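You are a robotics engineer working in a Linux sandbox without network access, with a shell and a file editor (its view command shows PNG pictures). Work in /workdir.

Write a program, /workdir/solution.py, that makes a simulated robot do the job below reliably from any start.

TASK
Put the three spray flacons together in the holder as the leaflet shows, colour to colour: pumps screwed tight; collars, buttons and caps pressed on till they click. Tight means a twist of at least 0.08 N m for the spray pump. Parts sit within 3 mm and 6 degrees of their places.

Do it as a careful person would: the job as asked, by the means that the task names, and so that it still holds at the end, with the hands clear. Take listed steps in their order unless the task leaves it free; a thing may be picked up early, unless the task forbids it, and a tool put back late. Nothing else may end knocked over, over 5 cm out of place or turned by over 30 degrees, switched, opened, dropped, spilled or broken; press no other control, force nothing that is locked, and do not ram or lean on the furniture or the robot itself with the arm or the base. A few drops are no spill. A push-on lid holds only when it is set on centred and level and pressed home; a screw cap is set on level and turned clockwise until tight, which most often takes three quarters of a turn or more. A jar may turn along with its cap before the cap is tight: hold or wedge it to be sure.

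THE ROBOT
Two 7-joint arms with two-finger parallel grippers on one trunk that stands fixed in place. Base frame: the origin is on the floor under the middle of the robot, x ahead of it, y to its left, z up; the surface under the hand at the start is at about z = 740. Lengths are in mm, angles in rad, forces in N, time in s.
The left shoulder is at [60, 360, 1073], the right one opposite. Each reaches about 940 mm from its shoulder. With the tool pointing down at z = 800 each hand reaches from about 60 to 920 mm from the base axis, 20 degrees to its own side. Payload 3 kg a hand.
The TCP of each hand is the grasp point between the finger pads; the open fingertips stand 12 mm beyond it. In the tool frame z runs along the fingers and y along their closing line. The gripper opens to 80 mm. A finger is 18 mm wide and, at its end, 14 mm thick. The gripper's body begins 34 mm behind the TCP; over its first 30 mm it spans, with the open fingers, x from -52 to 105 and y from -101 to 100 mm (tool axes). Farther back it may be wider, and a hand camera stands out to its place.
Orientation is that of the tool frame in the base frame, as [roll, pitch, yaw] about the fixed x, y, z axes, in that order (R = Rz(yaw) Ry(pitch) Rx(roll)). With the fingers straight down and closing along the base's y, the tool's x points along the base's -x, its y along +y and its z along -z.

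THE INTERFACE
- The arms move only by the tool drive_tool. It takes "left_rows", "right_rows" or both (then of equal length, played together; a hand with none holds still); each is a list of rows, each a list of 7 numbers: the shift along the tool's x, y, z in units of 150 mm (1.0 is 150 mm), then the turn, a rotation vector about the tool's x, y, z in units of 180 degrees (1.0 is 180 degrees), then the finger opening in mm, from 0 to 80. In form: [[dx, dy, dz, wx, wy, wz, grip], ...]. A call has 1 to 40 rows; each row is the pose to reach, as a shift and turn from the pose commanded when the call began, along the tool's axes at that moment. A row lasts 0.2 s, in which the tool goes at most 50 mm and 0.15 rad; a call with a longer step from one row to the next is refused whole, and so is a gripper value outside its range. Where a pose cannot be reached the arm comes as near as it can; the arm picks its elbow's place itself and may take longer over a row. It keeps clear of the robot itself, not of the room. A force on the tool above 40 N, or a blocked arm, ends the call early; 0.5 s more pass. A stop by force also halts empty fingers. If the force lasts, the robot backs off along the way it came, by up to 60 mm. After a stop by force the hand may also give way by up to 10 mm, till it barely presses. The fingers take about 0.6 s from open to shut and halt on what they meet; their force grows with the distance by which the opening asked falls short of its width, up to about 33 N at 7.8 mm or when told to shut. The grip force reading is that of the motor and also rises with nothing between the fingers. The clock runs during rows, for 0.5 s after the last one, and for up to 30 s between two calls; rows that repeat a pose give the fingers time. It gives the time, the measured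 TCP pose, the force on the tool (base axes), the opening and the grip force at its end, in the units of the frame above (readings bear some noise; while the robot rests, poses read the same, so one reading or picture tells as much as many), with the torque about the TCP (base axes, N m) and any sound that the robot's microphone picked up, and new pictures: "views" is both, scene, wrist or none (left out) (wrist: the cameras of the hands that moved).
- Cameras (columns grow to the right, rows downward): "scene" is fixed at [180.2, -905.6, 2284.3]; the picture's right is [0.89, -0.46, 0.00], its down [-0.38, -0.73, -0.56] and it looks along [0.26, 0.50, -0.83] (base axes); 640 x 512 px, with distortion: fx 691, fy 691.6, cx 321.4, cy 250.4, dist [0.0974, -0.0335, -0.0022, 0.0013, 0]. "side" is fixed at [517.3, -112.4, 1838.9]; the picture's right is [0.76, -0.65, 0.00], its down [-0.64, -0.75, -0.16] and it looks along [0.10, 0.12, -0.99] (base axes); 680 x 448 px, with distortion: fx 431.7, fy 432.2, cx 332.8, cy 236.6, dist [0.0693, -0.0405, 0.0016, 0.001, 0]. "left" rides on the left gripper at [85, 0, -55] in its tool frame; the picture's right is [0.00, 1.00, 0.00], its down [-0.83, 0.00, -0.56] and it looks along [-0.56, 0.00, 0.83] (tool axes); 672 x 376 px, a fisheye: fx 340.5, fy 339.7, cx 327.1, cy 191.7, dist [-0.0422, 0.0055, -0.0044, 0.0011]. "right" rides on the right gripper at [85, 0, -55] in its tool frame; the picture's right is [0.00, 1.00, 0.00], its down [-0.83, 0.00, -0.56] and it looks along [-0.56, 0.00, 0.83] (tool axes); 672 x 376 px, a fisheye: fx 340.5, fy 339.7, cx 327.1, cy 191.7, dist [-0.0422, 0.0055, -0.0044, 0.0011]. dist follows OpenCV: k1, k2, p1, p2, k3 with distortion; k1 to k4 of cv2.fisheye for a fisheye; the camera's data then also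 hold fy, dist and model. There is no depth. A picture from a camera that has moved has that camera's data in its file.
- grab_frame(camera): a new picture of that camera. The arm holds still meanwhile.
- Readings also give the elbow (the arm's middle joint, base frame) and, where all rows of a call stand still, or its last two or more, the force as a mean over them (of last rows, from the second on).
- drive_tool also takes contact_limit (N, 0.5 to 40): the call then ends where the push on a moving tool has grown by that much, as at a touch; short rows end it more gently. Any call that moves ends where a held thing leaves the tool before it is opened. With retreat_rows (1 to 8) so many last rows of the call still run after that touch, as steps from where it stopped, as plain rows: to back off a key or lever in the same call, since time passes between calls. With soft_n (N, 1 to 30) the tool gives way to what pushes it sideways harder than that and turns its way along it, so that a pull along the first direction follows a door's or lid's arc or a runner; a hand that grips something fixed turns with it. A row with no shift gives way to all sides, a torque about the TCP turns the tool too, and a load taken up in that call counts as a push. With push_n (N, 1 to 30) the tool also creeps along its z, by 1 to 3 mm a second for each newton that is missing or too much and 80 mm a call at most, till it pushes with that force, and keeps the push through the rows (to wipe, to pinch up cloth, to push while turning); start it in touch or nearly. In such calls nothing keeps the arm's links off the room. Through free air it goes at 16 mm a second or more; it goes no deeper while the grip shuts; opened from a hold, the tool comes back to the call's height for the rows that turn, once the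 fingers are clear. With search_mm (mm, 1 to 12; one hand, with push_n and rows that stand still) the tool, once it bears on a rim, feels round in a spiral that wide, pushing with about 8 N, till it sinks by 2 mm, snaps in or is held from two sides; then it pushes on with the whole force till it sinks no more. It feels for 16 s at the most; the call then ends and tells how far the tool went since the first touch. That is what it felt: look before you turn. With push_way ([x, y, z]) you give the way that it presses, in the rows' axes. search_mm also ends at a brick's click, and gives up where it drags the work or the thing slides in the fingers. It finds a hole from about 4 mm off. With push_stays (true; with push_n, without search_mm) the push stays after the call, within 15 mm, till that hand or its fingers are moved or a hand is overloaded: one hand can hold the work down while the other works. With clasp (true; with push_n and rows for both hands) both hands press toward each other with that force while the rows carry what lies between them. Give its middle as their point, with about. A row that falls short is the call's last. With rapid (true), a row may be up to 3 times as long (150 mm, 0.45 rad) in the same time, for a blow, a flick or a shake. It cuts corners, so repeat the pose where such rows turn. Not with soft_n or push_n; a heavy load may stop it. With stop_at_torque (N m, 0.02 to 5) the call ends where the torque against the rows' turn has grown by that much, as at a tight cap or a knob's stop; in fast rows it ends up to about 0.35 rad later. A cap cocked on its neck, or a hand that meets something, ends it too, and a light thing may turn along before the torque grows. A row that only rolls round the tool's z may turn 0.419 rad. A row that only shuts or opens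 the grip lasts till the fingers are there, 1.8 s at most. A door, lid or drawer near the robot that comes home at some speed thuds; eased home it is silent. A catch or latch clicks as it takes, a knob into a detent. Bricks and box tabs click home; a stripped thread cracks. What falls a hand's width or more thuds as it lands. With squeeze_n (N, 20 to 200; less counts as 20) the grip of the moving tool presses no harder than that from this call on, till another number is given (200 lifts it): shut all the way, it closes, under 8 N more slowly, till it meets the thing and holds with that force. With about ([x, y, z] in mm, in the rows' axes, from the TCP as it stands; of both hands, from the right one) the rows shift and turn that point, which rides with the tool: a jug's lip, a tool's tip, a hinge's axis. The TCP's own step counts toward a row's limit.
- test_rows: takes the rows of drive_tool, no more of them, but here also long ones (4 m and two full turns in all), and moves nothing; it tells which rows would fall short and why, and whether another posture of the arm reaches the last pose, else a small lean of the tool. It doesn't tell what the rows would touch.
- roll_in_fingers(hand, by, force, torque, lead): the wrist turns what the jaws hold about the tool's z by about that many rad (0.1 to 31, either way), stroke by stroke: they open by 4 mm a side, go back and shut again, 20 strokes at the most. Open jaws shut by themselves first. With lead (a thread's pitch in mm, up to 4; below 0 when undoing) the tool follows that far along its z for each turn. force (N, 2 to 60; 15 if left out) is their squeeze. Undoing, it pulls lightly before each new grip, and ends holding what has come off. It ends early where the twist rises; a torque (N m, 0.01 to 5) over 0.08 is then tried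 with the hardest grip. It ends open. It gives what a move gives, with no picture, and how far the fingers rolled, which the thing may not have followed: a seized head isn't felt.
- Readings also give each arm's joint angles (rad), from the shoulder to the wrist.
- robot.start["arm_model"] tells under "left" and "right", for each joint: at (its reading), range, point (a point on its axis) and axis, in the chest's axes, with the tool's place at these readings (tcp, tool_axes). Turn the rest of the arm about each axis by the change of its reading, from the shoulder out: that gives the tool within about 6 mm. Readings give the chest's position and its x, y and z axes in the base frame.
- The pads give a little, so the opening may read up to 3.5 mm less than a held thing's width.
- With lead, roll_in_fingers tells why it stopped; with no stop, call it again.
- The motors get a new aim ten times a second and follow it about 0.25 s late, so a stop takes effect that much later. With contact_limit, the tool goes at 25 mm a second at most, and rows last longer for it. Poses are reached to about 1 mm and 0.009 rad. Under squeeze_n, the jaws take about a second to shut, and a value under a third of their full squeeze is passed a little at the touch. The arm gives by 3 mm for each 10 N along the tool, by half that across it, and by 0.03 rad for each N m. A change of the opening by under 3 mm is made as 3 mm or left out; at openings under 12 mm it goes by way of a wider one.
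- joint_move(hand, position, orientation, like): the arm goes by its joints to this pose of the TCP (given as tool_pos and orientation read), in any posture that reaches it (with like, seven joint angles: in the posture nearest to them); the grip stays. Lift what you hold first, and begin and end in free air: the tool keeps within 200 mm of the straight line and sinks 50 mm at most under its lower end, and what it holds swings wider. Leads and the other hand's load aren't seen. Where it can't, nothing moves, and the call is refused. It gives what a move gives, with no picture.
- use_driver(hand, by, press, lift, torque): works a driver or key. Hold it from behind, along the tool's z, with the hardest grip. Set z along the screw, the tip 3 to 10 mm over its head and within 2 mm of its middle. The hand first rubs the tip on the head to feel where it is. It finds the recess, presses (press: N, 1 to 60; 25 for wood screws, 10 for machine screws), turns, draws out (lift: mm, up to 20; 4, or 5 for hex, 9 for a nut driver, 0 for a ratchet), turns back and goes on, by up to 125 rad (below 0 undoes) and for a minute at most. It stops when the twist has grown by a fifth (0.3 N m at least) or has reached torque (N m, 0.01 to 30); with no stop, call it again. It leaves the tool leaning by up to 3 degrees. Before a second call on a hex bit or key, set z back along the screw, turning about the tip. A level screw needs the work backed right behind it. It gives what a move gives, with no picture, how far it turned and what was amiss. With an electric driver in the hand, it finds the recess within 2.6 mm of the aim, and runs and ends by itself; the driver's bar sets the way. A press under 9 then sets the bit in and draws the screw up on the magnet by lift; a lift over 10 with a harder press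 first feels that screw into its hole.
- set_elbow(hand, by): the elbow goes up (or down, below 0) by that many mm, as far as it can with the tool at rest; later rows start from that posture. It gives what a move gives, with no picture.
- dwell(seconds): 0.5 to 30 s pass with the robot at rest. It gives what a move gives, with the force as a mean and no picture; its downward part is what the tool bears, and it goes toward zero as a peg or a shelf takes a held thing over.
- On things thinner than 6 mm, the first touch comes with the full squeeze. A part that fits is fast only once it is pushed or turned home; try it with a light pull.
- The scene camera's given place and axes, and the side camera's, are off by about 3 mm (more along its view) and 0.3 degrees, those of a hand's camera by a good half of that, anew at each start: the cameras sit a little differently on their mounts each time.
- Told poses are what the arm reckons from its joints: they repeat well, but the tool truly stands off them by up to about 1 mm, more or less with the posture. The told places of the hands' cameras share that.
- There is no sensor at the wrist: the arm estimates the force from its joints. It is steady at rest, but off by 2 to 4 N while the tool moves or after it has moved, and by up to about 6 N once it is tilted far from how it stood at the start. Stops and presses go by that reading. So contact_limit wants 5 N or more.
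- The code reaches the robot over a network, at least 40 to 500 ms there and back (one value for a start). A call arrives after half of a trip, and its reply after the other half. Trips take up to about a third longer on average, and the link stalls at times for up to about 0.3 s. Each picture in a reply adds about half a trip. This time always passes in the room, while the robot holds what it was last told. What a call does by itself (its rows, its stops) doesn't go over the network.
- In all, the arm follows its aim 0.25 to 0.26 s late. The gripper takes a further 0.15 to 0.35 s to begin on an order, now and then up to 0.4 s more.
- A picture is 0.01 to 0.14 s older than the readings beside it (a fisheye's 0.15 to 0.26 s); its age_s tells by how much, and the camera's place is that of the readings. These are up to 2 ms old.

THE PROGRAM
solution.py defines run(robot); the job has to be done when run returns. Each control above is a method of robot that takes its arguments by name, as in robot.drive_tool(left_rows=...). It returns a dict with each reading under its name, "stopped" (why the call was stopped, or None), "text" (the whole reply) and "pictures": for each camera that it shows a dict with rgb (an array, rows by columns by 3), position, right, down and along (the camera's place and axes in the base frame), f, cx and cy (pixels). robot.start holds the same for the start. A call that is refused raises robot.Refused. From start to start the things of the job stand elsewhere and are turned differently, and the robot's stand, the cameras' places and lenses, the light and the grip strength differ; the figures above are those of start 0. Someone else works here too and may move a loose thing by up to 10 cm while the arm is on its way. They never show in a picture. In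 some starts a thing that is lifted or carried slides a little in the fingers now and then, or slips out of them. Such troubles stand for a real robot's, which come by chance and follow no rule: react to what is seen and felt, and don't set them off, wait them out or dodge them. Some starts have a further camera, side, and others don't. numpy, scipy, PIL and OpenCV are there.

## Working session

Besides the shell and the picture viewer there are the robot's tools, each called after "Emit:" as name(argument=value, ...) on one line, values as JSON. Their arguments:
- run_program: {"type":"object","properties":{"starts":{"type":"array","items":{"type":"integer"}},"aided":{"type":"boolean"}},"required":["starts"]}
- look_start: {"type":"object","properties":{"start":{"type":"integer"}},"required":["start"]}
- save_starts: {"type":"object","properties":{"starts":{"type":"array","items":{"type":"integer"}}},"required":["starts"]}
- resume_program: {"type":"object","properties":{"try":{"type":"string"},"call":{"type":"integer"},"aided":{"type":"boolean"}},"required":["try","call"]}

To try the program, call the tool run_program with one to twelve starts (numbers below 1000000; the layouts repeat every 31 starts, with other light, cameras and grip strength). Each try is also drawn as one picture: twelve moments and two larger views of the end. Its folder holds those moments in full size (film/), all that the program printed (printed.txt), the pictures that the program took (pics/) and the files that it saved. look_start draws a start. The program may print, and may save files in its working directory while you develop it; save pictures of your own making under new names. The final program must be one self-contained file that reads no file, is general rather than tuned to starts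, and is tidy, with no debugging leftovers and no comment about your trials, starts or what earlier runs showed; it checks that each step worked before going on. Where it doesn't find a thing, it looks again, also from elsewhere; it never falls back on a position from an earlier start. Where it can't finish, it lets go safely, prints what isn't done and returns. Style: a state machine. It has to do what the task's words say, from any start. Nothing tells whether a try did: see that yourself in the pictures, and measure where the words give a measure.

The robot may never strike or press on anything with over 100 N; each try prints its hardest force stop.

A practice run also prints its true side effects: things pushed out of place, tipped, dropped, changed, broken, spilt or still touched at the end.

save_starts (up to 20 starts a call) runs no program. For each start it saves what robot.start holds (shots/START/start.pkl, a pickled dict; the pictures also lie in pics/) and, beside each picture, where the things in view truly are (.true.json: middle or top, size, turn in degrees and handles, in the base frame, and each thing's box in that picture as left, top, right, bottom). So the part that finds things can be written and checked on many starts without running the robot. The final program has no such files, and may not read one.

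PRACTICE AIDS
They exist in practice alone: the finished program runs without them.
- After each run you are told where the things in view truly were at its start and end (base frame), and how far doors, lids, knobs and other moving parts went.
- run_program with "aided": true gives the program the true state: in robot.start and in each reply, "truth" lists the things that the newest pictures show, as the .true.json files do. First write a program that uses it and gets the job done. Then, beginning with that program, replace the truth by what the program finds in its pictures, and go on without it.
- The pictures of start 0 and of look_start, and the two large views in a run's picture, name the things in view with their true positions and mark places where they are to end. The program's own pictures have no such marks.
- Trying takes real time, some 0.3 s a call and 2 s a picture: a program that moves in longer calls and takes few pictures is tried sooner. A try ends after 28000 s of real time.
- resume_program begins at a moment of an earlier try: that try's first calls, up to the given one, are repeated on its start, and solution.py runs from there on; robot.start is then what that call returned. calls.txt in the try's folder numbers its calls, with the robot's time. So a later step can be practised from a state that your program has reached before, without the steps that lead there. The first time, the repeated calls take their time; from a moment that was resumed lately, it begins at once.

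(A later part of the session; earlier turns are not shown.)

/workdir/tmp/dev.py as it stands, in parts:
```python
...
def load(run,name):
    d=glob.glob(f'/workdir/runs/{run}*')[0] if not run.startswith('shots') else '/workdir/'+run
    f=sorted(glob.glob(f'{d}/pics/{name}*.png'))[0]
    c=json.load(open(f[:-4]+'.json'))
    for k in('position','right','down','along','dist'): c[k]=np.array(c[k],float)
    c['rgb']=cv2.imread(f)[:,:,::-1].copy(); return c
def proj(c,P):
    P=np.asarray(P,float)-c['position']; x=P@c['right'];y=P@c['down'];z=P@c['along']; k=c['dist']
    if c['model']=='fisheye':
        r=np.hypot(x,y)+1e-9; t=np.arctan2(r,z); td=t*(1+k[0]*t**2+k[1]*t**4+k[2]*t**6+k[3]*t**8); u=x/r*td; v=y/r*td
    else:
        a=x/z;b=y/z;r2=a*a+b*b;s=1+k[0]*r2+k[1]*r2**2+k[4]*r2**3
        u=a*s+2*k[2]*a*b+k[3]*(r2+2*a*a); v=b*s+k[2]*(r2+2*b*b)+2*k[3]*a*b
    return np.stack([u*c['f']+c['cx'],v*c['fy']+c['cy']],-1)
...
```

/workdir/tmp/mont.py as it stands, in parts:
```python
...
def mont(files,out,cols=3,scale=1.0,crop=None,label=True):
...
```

View /workdir/tmp/m_016_start6.png

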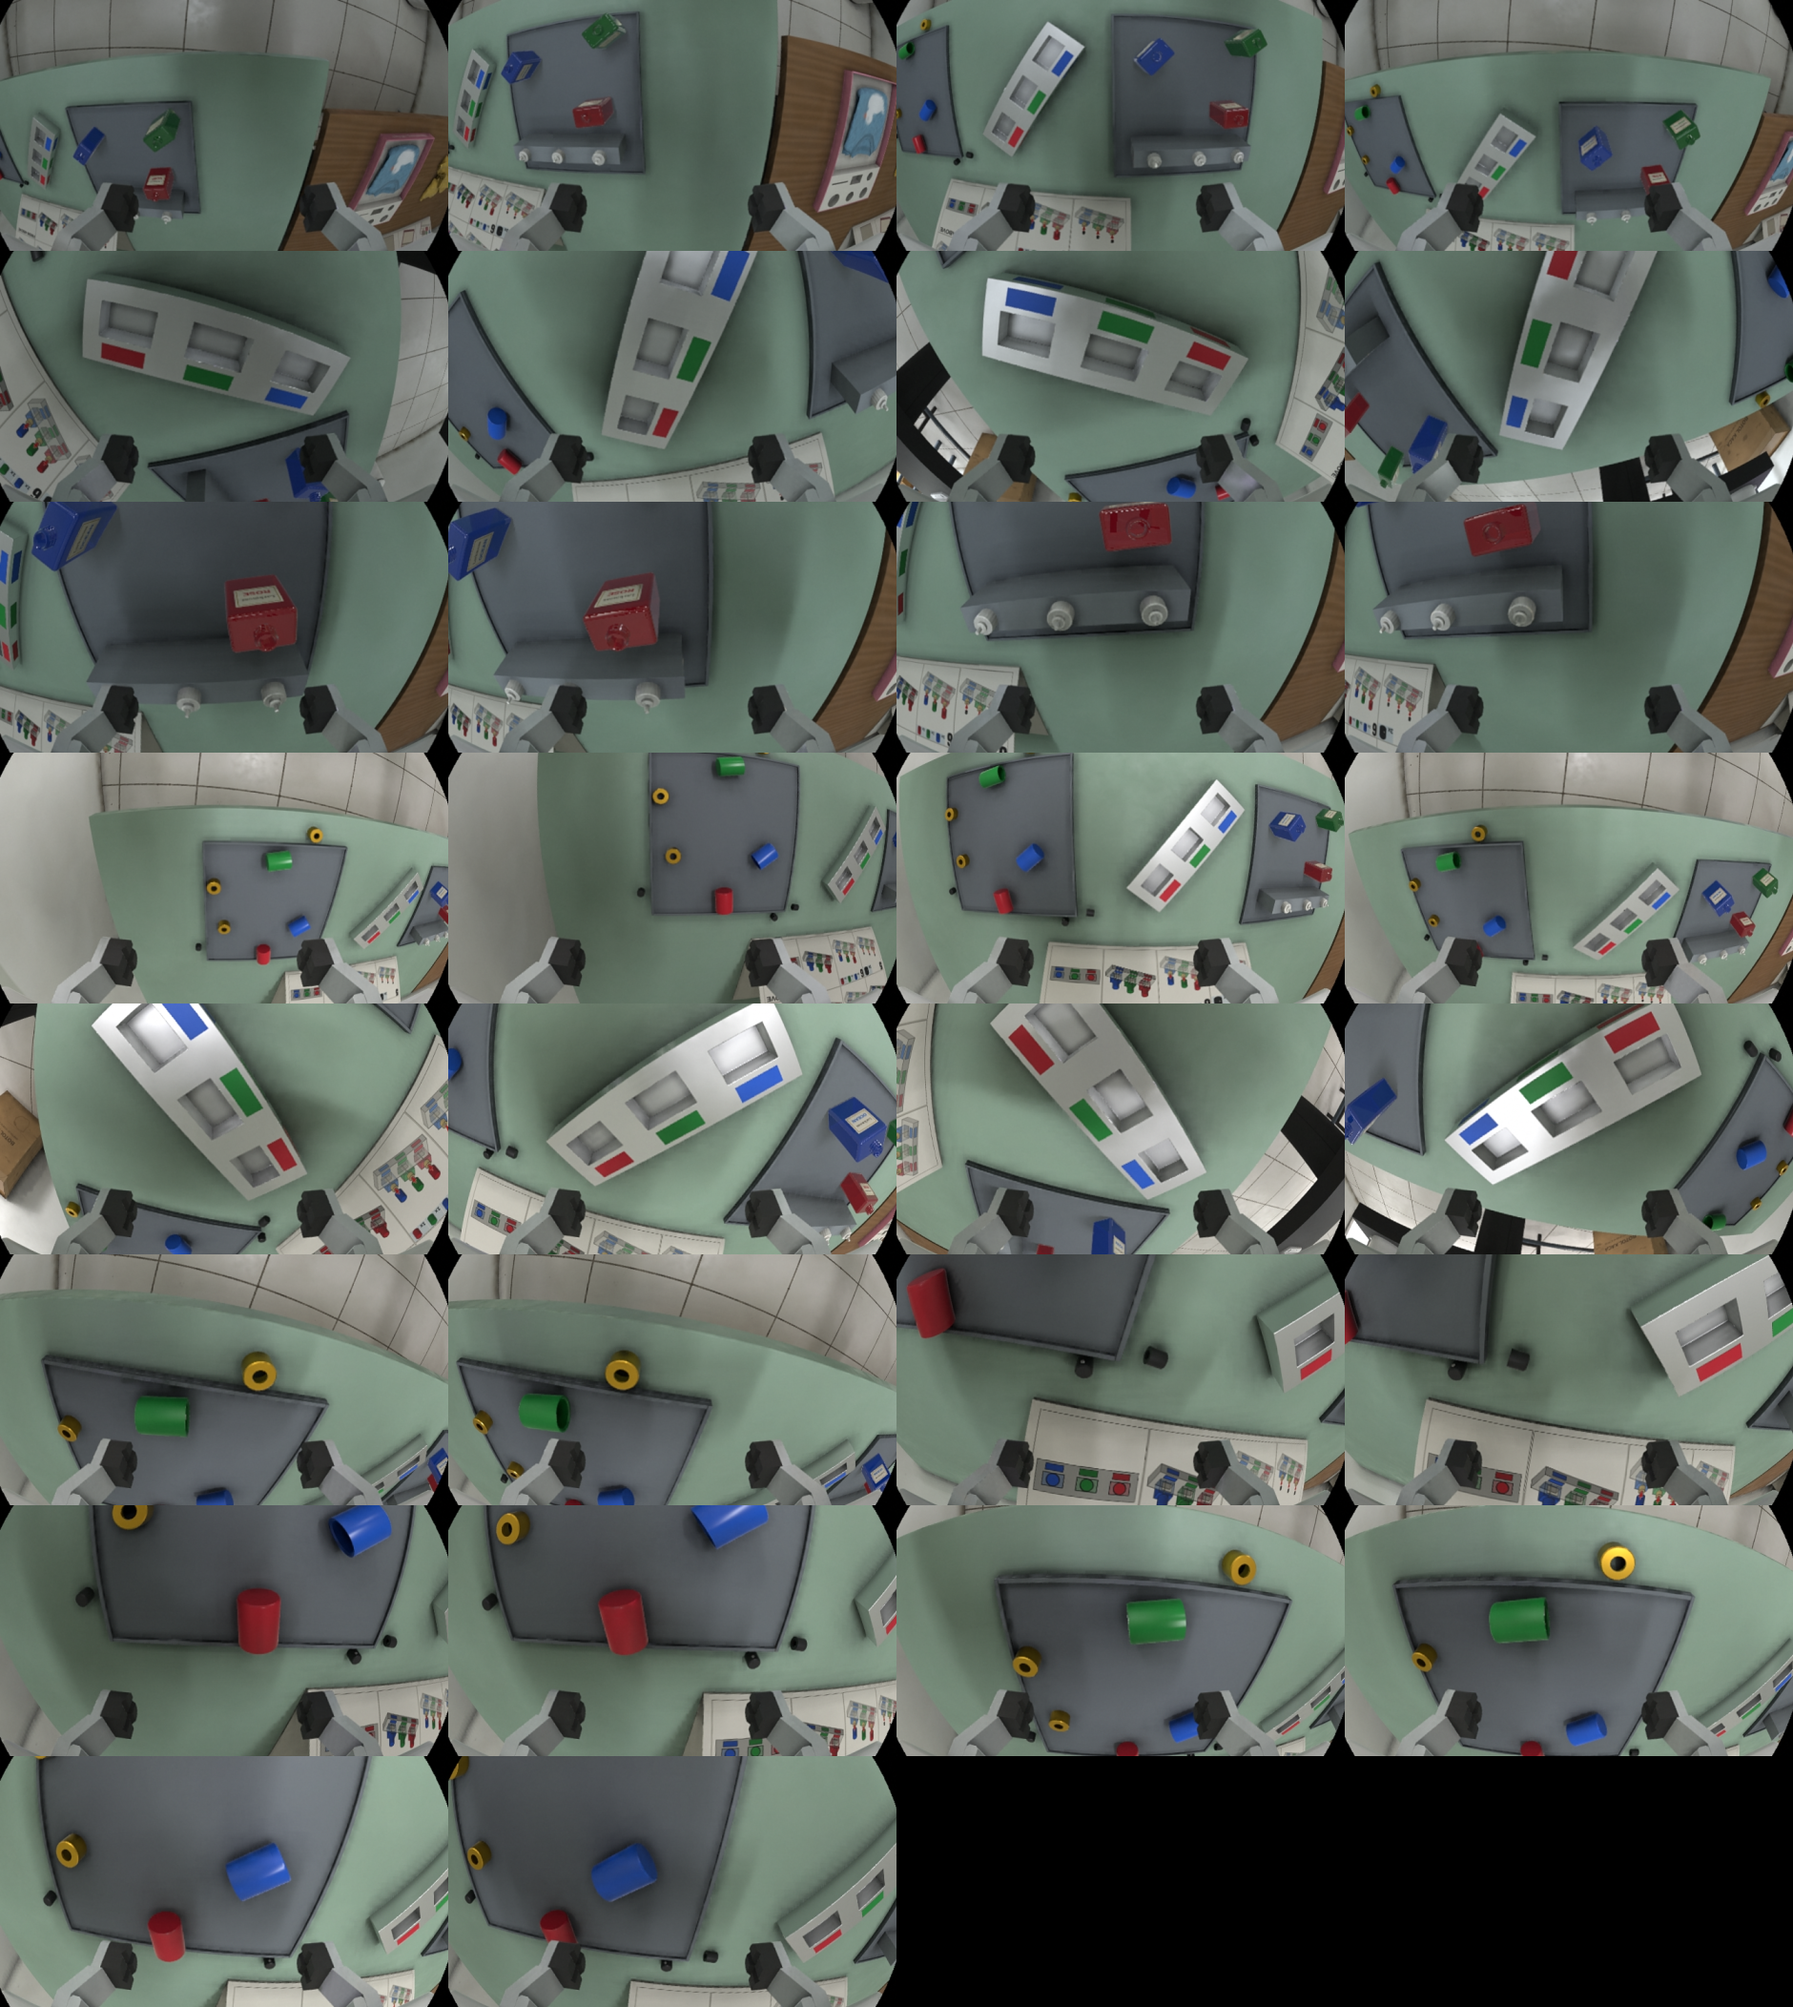

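```bash
cd /workdir; cat > tmp/t4.py <<'E'
import pickle,numpy as np,cv2,sys
sys.path.insert(0,'tmp'); from mont import mont
ims=[]
for r,ks in [('017_start9',[1,10,13,22]),('017_start25',[2,10,14,22]),('017_start3',[2,8,14,28])]:
    d=pickle.load(open(f'runs/{r}/data.pkl','rb'))
    ims+=[d['log'][k]['pic']['rgb'][:,:,::-1].copy() for k in ks]
mont(ims,'tmp/a.png',3,1.0)
E
python3 tmp/t4.py
```

```text
(no output)
```

View /workdir/tmp/a.png

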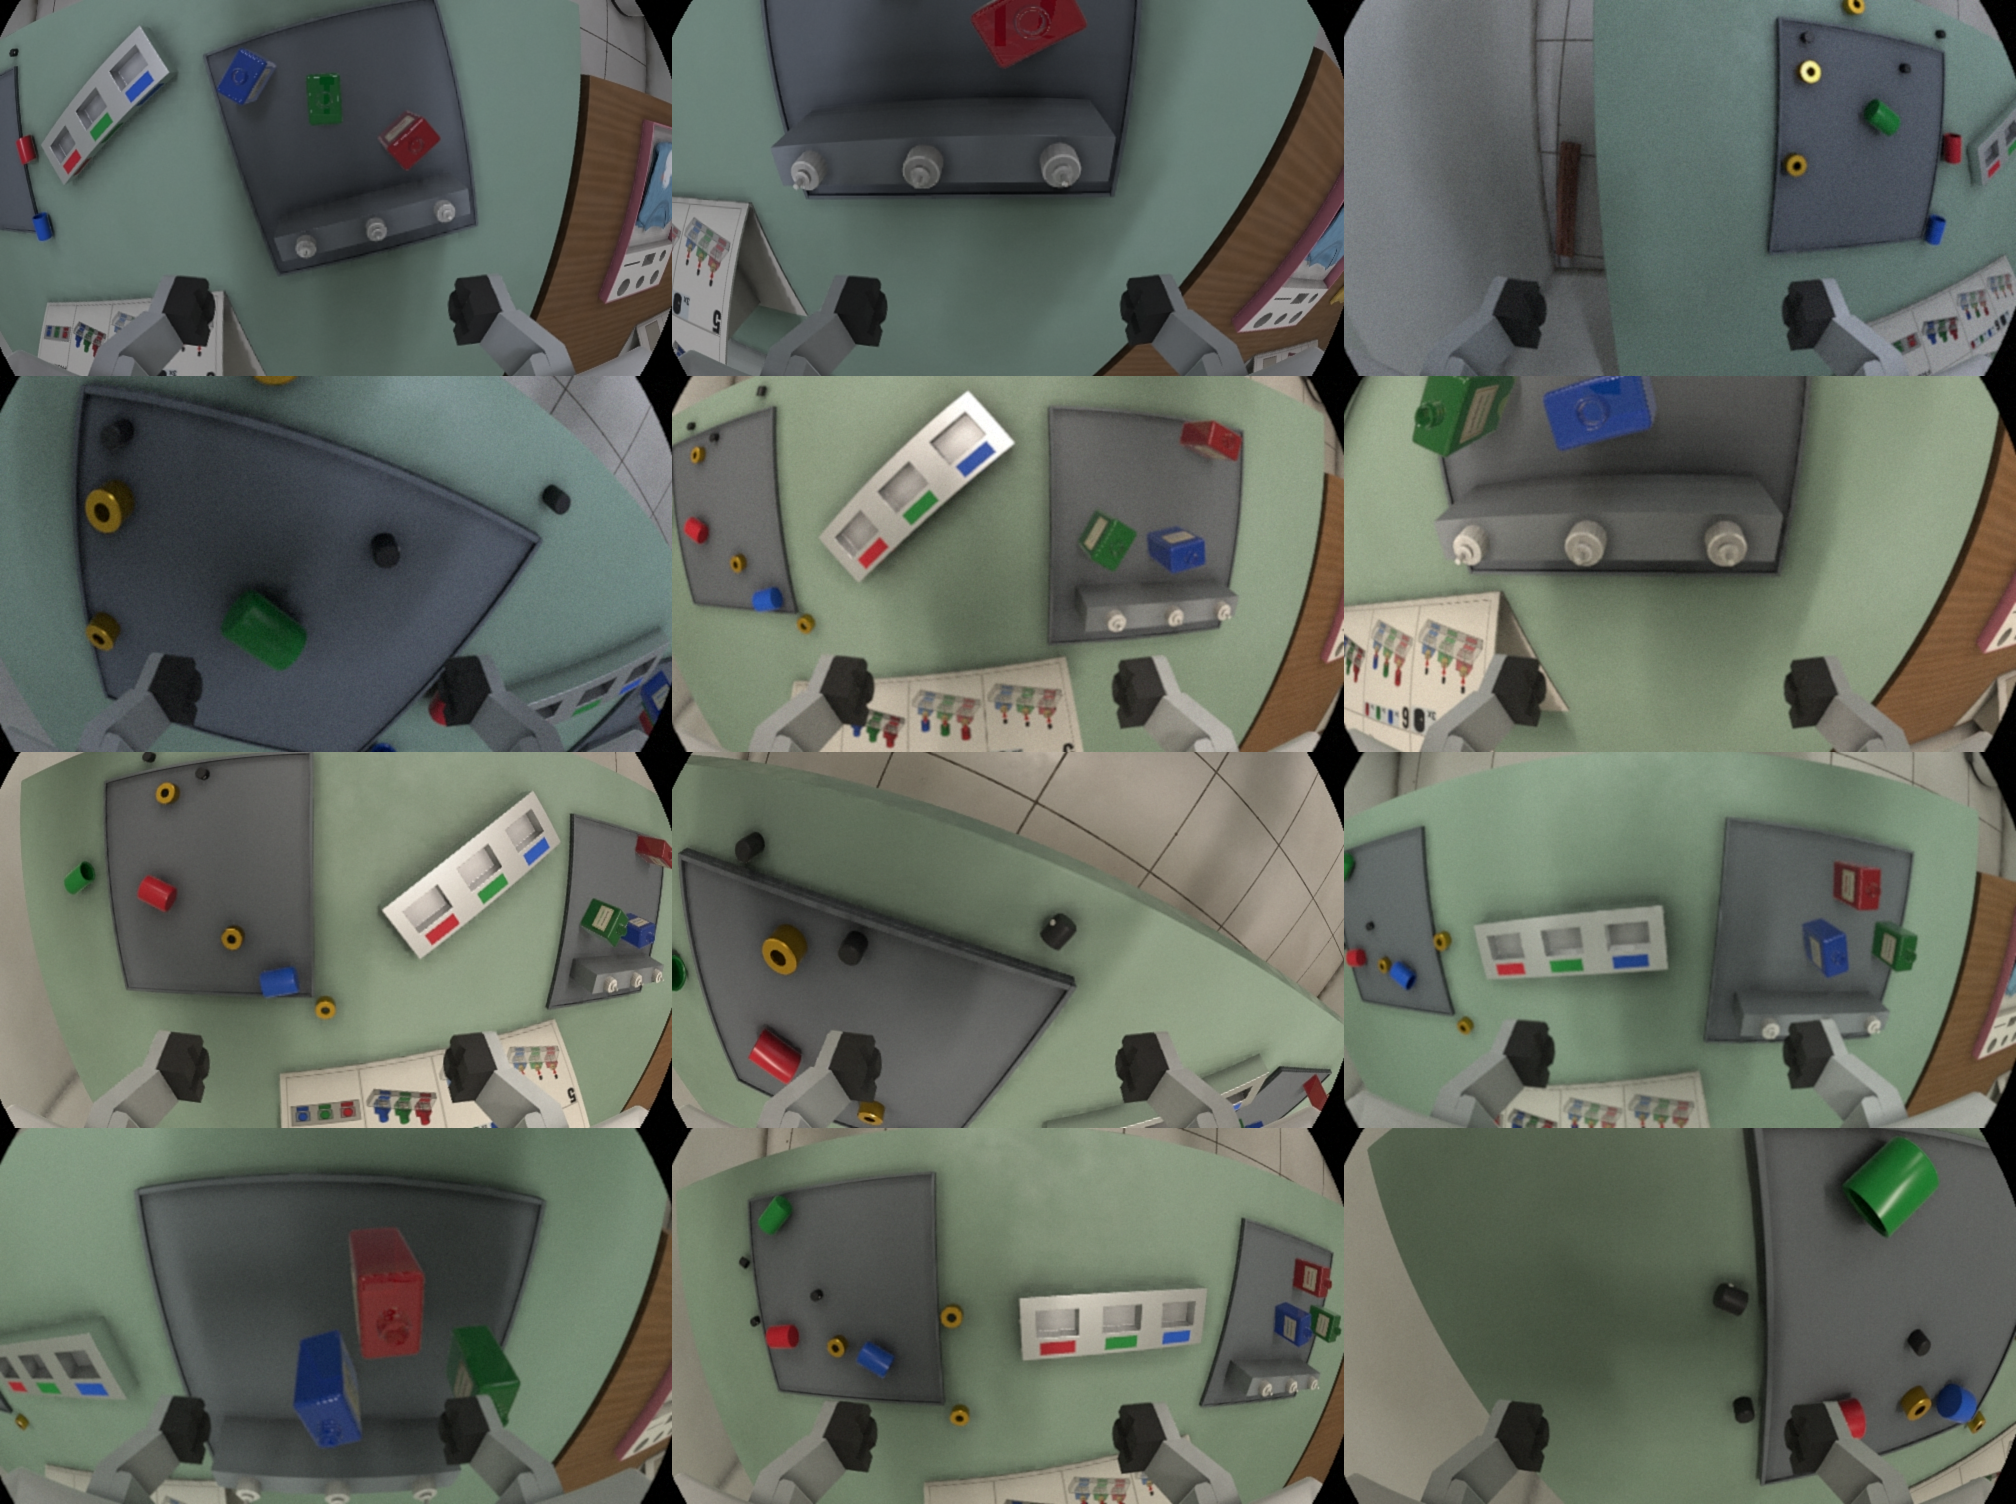

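```bash
cd /workdir; cat > tmp/t5.py <<'E'
import pickle,numpy as np,cv2,sys
sys.path.insert(0,'tmp'); from mont import mont
ims=[]
for r in ['016_start6','017_start9','017_start25','017_start3']:
    d=pickle.load(open(f'runs/{r}/data.pkl','rb'))
    for h in('left','right'):
        S=np.stack([l['pic']['rgb'] for l in d['log'] if l['hand']==h]).astype(float)
        ims.append(np.median(S,0)[250:,:,::-1].astype(np.uint8))
        print(r,h,[round(l['width'],1) for l in d['log'] if l['hand']==h][:6])
mont(ims[:6],'tmp/a.png',1,2.7)
E
python3 tmp/t5.py
```

```text
016_start6 left [80.1, 80.1, 80.1, 80.1, 80.1, 80.1]
016_start6 right [80.1, 80.1, 80.1, 80.1, 80.1, 80.1]
017_start9 left [80.0, 80.0, 80.0, 80.0, 80.0, 80.0]
017_start9 right [80.0, 80.0, 80.0, 80.0, 80.0, 80.0]
017_start25 left [80.0, 80.0, 80.0, 80.0, 80.0, 80.0]
017_start25 right [80.0, 80.0, 80.0, 80.0, 80.0, 80.0]
017_start3 left [80.1, 80.1, 80.1, 80.1, 80.1, 80.1]
017_start3 right [80.1, 80.1, 80.1, 80.1, 80.1, 80.1]
```

View /workdir/tmp/a.png

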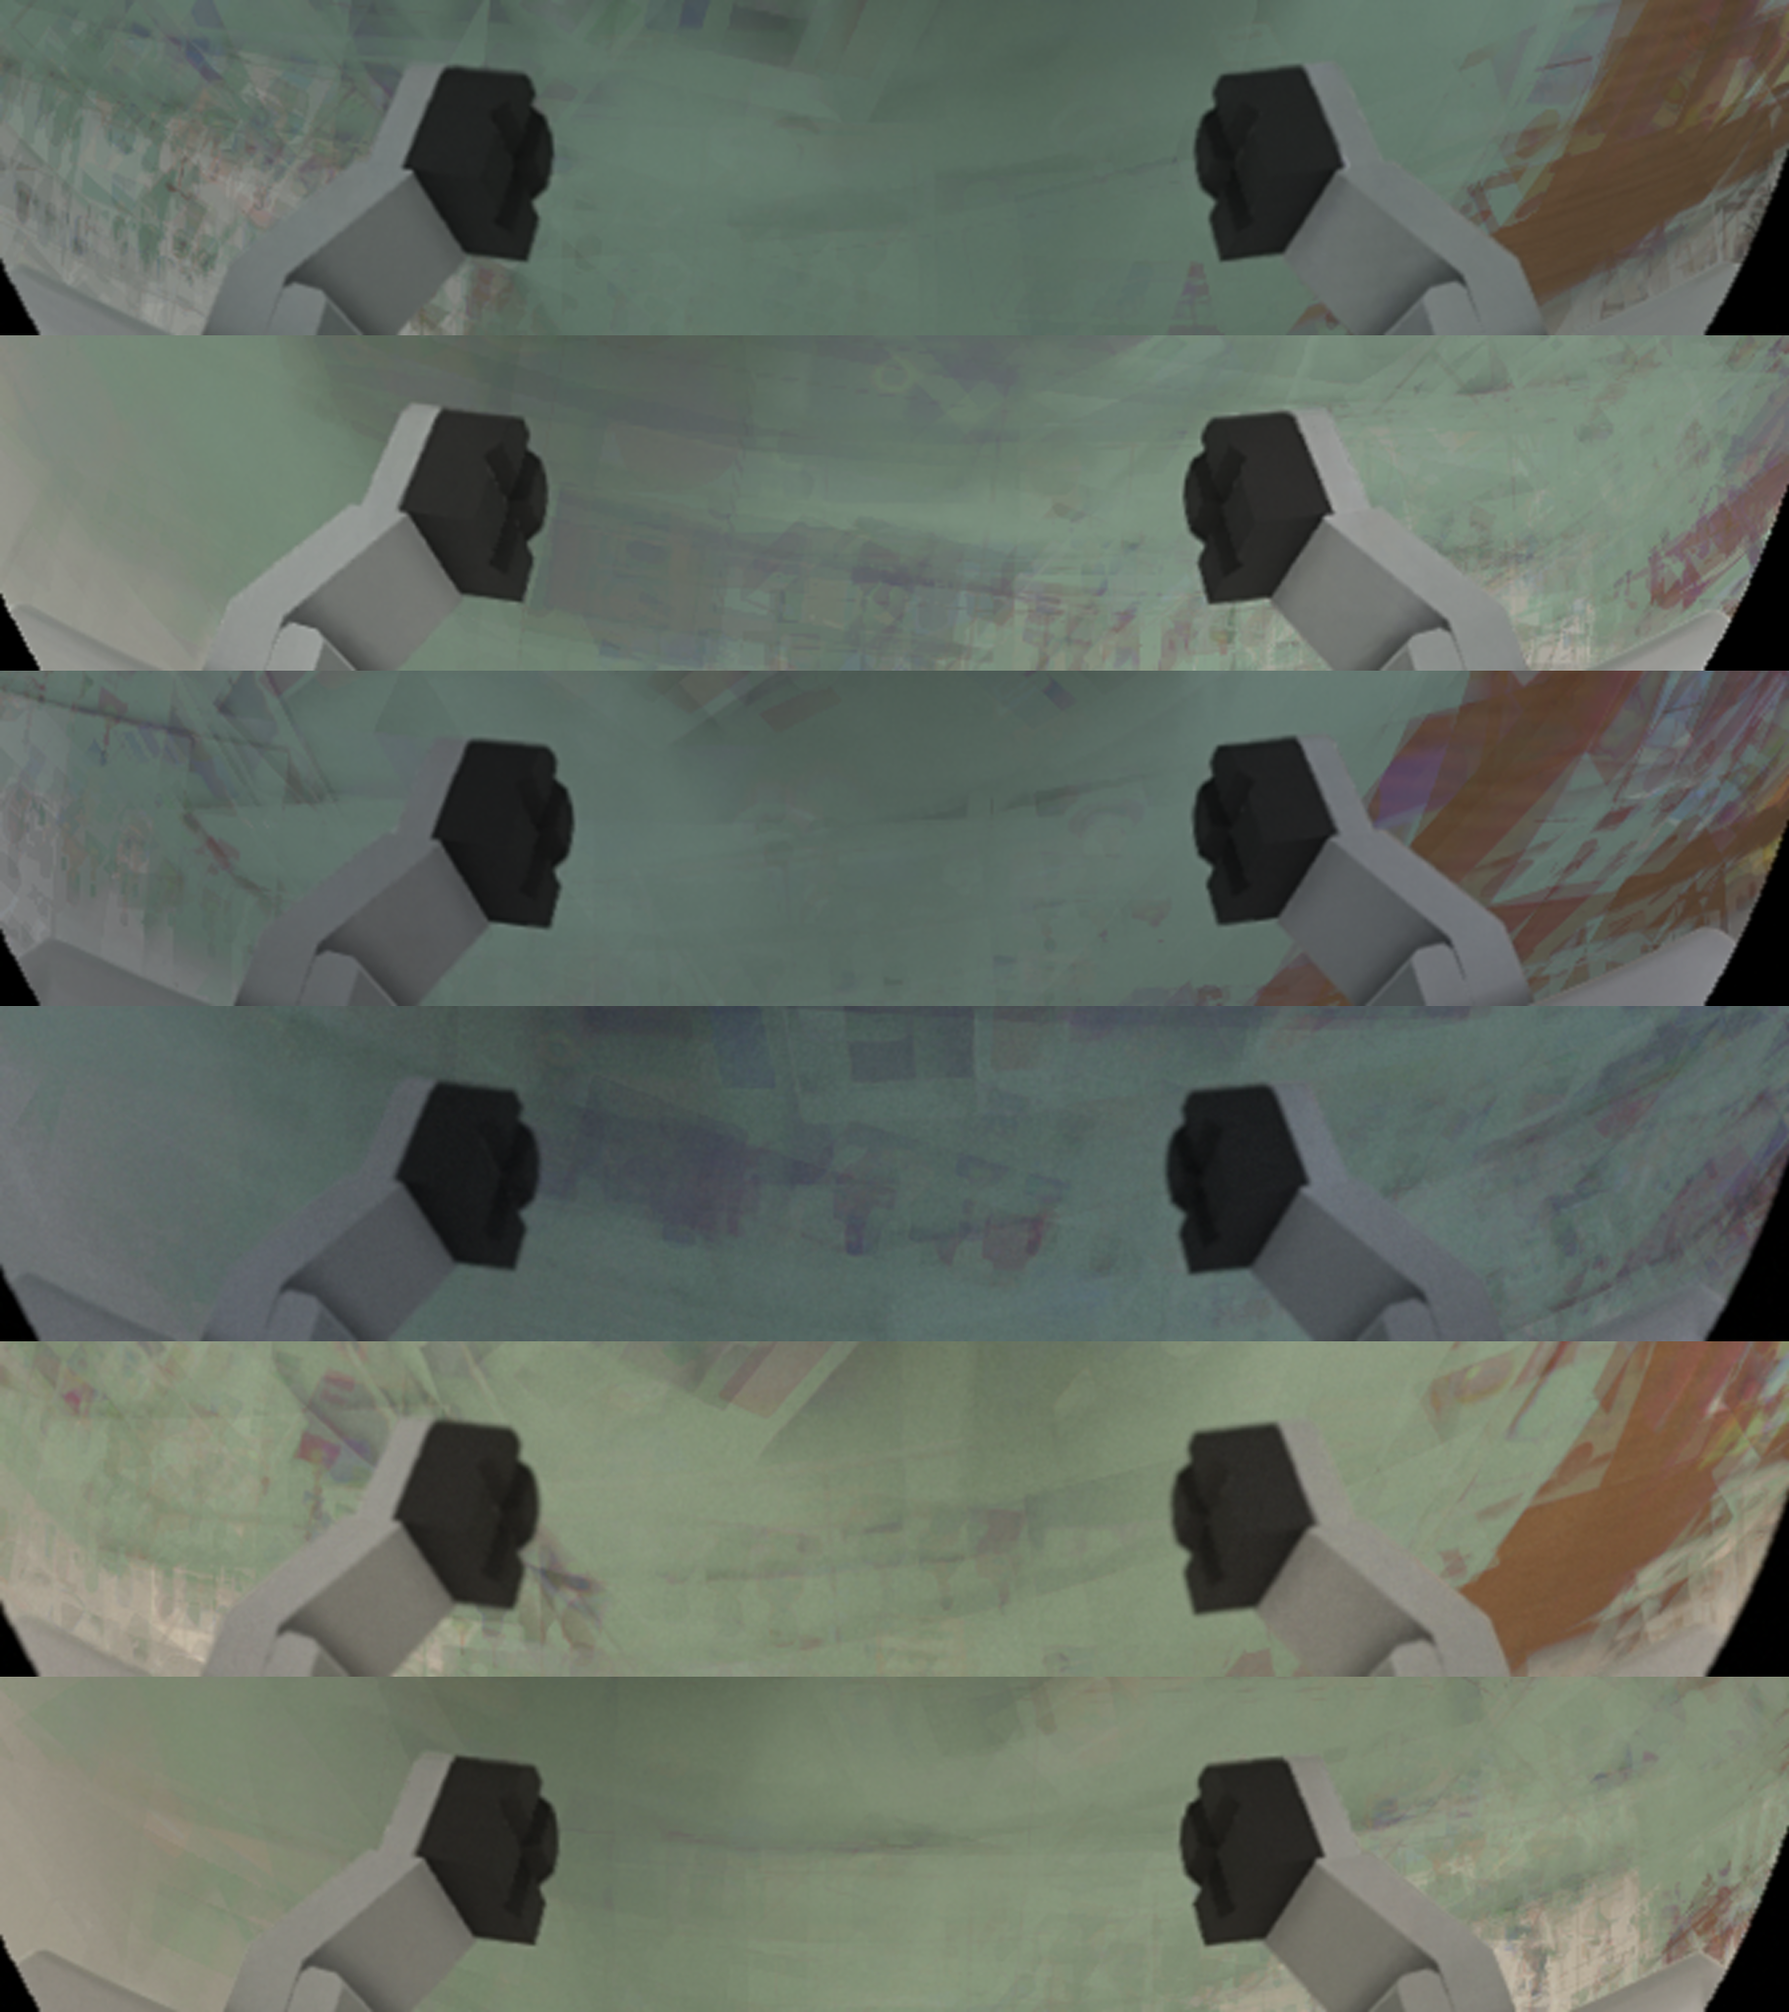

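```bash
cd /workdir; cat > tmp/t6.py <<'E'
import pickle,numpy as np,cv2,sys
sys.path.insert(0,'tmp'); from mont import mont; from dev import proj
from scipy.spatial.transform import Rotation as Rot
np.set_printoptions(precision=3,suppress=True,linewidth=200)
for r in ['016_start6','017_start9','017_start25','017_start3']:
    d=pickle.load(open(f'runs/{r}/data.pkl','rb'))
    for h in('left','right'):
        L=[l for l in d['log'] if l['hand']==h]
        S=np.stack([l['pic']['rgb'] for l in L]).astype(float)
        c=L[0]['pic']; A=L[0]['axes']
        fing=np.median(np.concatenate([S[:4,335:350,135:150],S[:4,335:350,505:520]]).reshape(-1,3),0)
        tb=np.median(S[:4,230:330,250:400].reshape(-1,3),0)
        print(r,h,'cam',A.T@(np.array(c['position'])-L[0]['place']),A.T@np.array(c['along']),A.T@np.array(c['right']),'finger',fing,fing/fing.mean())
        g=fing.mean()/fing
        out={}
        for l in L:
            c=dict(l['pic']);
            for k in('position','right','down','along','dist'): c[k]=np.array(c[k],float)
            im=cv2.GaussianBlur(c['rgb'].astype(np.float32),(0,0),1)*g
            for t in d['truth']+[dict(name='table',centre=[620,0,740]),dict(name='table',centre=[650,650,740]),dict(name='table',centre=[650,-600,740]),dict(name='tray',centre=[690,-350,746]),dict(name='tray',centre=[690,270,746])]:
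                P=np.array(t['centre'],float)
                if 'pump' in t['name']: P[2]=816
                if 'collar' in t['name']: P+=[8,0,6]
                if 'holder' in t['name']: P+=[37*np.cos(np.radians(t['yaw'])),37*np.sin(np.radians(t['yaw'])),13]
                u=proj(c,P).round().astype(int)
                if 30<u[0]<640 and 5<u[1]<270: out.setdefault(t['name'],[]).append(im[u[1],u[0]])
        for k,v in sorted(out.items()):
            v=np.array(v); ch=v/v.sum(1,keepdims=True)
            if r in('017_start9','017_start25') and (h=='right' or 'flacon' in k or 'pump' in k or k in('table','tray')): print('    %-18s n%2d'%(k,len(v)),'med',np.median(v,0).round(),'chroma lo',np.percentile(ch,15,0).round(2),'hi',np.percentile(ch,85,0).round(2),'V',np.percentile(v.mean(1),[5,95]).round())
E
python3 tmp/t6.py
```

```text
016_start6 left cam [ 83.334   0.669 -55.045] [-0.563 -0.     0.826] [0. 1. 0.] finger [ 94. 100.  97.] [0.969 1.031 1.   ]
016_start6 right cam [ 85.177   0.465 -54.284] [-0.563  0.     0.826] [0. 1. 0.] finger [121. 125. 121.] [0.989 1.022 0.989]
017_start9 left cam [ 86.111  -0.821 -55.027] [-0.561  0.     0.828] [0.001 1.    0.   ] finger [91. 94. 96.] [0.972 1.004 1.025]
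    blue flacon        n 7 med [33. 46. 86.] chroma lo [0.18 0.26 0.48] hi [0.24 0.28 0.55] V [41. 80.]
    blue flacon cap    n 2 med [ 28.  59. 131.] chroma lo [0.13 0.27 0.6 ] hi [0.13 0.27 0.6 ] V [71. 74.]
    flacon holder      n 8 med [124. 124. 124.] chroma lo [0.33 0.33 0.33] hi [0.34 0.33 0.33] V [ 98. 201.]
    green flacon       n 6 med [31. 62. 36.] chroma lo [0.19 0.43 0.27] hi [0.28 0.54 0.29] V [35. 50.]
    green flacon cap   n 2 med [ 31. 105.  49.] chroma lo [0.16 0.56 0.26] hi [0.18 0.58 0.27] V [62. 62.]
    red flacon         n 8 med [91. 32. 35.] chroma lo [0.53 0.18 0.21] hi [0.61 0.23 0.24] V [ 41. 102.]
    red flacon cap     n 5 med [134.  28.  38.] chroma lo [0.66 0.13 0.19] hi [0.68 0.15 0.19] V [58. 71.]
    spray pump         n12 med [121. 118. 115.] chroma lo [0.34 0.33 0.32] hi [0.34 0.33 0.33] V [ 99. 143.]
    table              n12 med [106. 123. 113.] chroma lo [0.31 0.36 0.33] hi [0.31 0.36 0.33] V [101. 125.]
    tray               n 8 med [104. 120. 110.] chroma lo [0.31 0.36 0.33] hi [0.31 0.36 0.33] V [101. 125.]
017_start9 right cam [ 84.942   0.2   -54.585] [-0.562 -0.     0.828] [0.001 1.    0.001] finger [85. 90. 96.] [0.941 0.996 1.063]
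    black push button  n28 med [39. 39. 39.] chroma lo [0.33 0.32 0.33] hi [0.34 0.34 0.35] V [15. 59.]
    blue flacon        n 1 med [99. 96. 90.] chroma lo [0.35 0.34 0.31] hi [0.35 0.34 0.31] V [95. 95.]
    blue flacon cap    n 6 med [ 27.  58. 127.] chroma lo [0.12 0.27 0.58] hi [0.14 0.27 0.61] V [58. 77.]
    flacon holder      n 8 med [134. 130. 129.] chroma lo [0.34 0.33 0.33] hi [0.34 0.33 0.33] V [118. 192.]
    gold collar        n24 med [111.  86.  24.] chroma lo [0.47 0.37 0.1 ] hi [0.52 0.38 0.16] V [ 54. 194.]
    green flacon cap   n11 med [33. 93. 46.] chroma lo [0.17 0.51 0.26] hi [0.21 0.57 0.27] V [37. 66.]
    red flacon cap     n10 med [129.  30.  38.] chroma lo [0.65 0.14 0.19] hi [0.67 0.15 0.2 ] V [54. 73.]
    table              n16 med [110. 125. 112.] chroma lo [0.31 0.34 0.32] hi [0.34 0.36 0.33] V [ 79. 125.]
    tray               n13 med [ 91. 104.  92.] chroma lo [0.31 0.36 0.32] hi [0.32 0.36 0.32] V [ 75. 113.]
017_start25 left cam [ 82.995  -0.433 -54.997] [-0.562 -0.     0.827] [-0.  1.  0.] finger [131. 128. 118.] [1.042 1.019 0.939]
    blue flacon        n 4 med [ 40.  62. 127.] chroma lo [0.18 0.26 0.55] hi [0.18 0.27 0.56] V [75. 79.]
    blue flacon cap    n 1 med [ 33.  68. 149.] chroma lo [0.13 0.27 0.6 ] hi [0.13 0.27 0.6 ] V [83. 83.]
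    flacon holder      n 8 med [164. 162. 163.] chroma lo [0.34 0.33 0.33] hi [0.34 0.33 0.33] V [133. 184.]
    green flacon       n 7 med [44. 87. 49.] chroma lo [0.23 0.34 0.28] hi [0.36 0.49 0.3 ] V [ 46. 134.]
    red flacon         n 6 med [123.  56.  57.] chroma lo [0.47 0.21 0.23] hi [0.55 0.27 0.26] V [66. 98.]
    red flacon cap     n 2 med [156.  46.  55.] chroma lo [0.6  0.17 0.21] hi [0.61 0.18 0.22] V [81. 90.]
    spray pump         n12 med [180. 176. 173.] chroma lo [0.34 0.33 0.33] hi [0.34 0.33 0.33] V [118. 193.]
    table              n12 med [136. 151. 137.] chroma lo [0.32 0.36 0.32] hi [0.32 0.36 0.33] V [108. 159.]
    tray               n 9 med [103. 105. 110.] chroma lo [0.32 0.33 0.35] hi [0.32 0.33 0.35] V [ 93. 120.]
017_start25 right cam [ 85.176   0.33  -54.183] [-0.563  0.     0.826] [-0.001  1.    -0.001] finger [125. 123. 113.] [1.039 1.022 0.939]
    black push button  n14 med [41. 40. 41.] chroma lo [0.33 0.33 0.33] hi [0.34 0.33 0.34] V [31. 65.]
    blue flacon        n 2 med [ 75.  79. 106.] chroma lo [0.21 0.27 0.37] hi [0.31 0.32 0.53] V [ 58. 115.]
    blue flacon cap    n 7 med [ 38.  67. 136.] chroma lo [0.15 0.27 0.55] hi [0.18 0.28 0.58] V [69. 96.]
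    flacon holder      n 7 med [163. 159. 163.] chroma lo [0.33 0.33 0.33] hi [0.34 0.33 0.34] V [144. 224.]
    gold collar        n22 med [105.  78.  22.] chroma lo [0.5  0.38 0.09] hi [0.52 0.39 0.12] V [ 53. 107.]
    green flacon       n 2 med [134. 130. 114.] chroma lo [0.35 0.34 0.3 ] hi [0.35 0.34 0.3 ] V [123. 129.]
    green flacon cap   n 8 med [ 36. 103.  49.] chroma lo [0.18 0.53 0.26] hi [0.21 0.56 0.26] V [50. 72.]
    red flacon         n 1 med [81. 25. 27.] chroma lo [0.61 0.19 0.2 ] hi [0.61 0.19 0.2 ] V [45. 45.]
    red flacon cap     n 9 med [150.  39.  51.] chroma lo [0.59 0.13 0.18] hi [0.69 0.19 0.22] V [41. 96.]
    spray pump         n 2 med [169. 162. 160.] chroma lo [0.34 0.33 0.32] hi [0.34 0.33 0.33] V [162. 165.]
    table              n13 med [101. 114. 102.] chroma lo [0.32 0.35 0.32] hi [0.32 0.36 0.32] V [ 88. 136.]
    tray               n14 med [91. 89. 94.] chroma lo [0.32 0.33 0.35] hi [0.33 0.33 0.35] V [ 59. 100.]
017_start3 left cam [ 84.549  -1.348 -54.684] [-0.564  0.001  0.826] [-0.     1.    -0.001] finger [100. 104.  95.] [1.003 1.043 0.953]
017_start3 right cam [ 85.079   0.199 -54.293] [-0.565  0.001  0.825] [-0.001  1.    -0.002] finger [101. 101.  92.] [1.031 1.031 0.939]
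```

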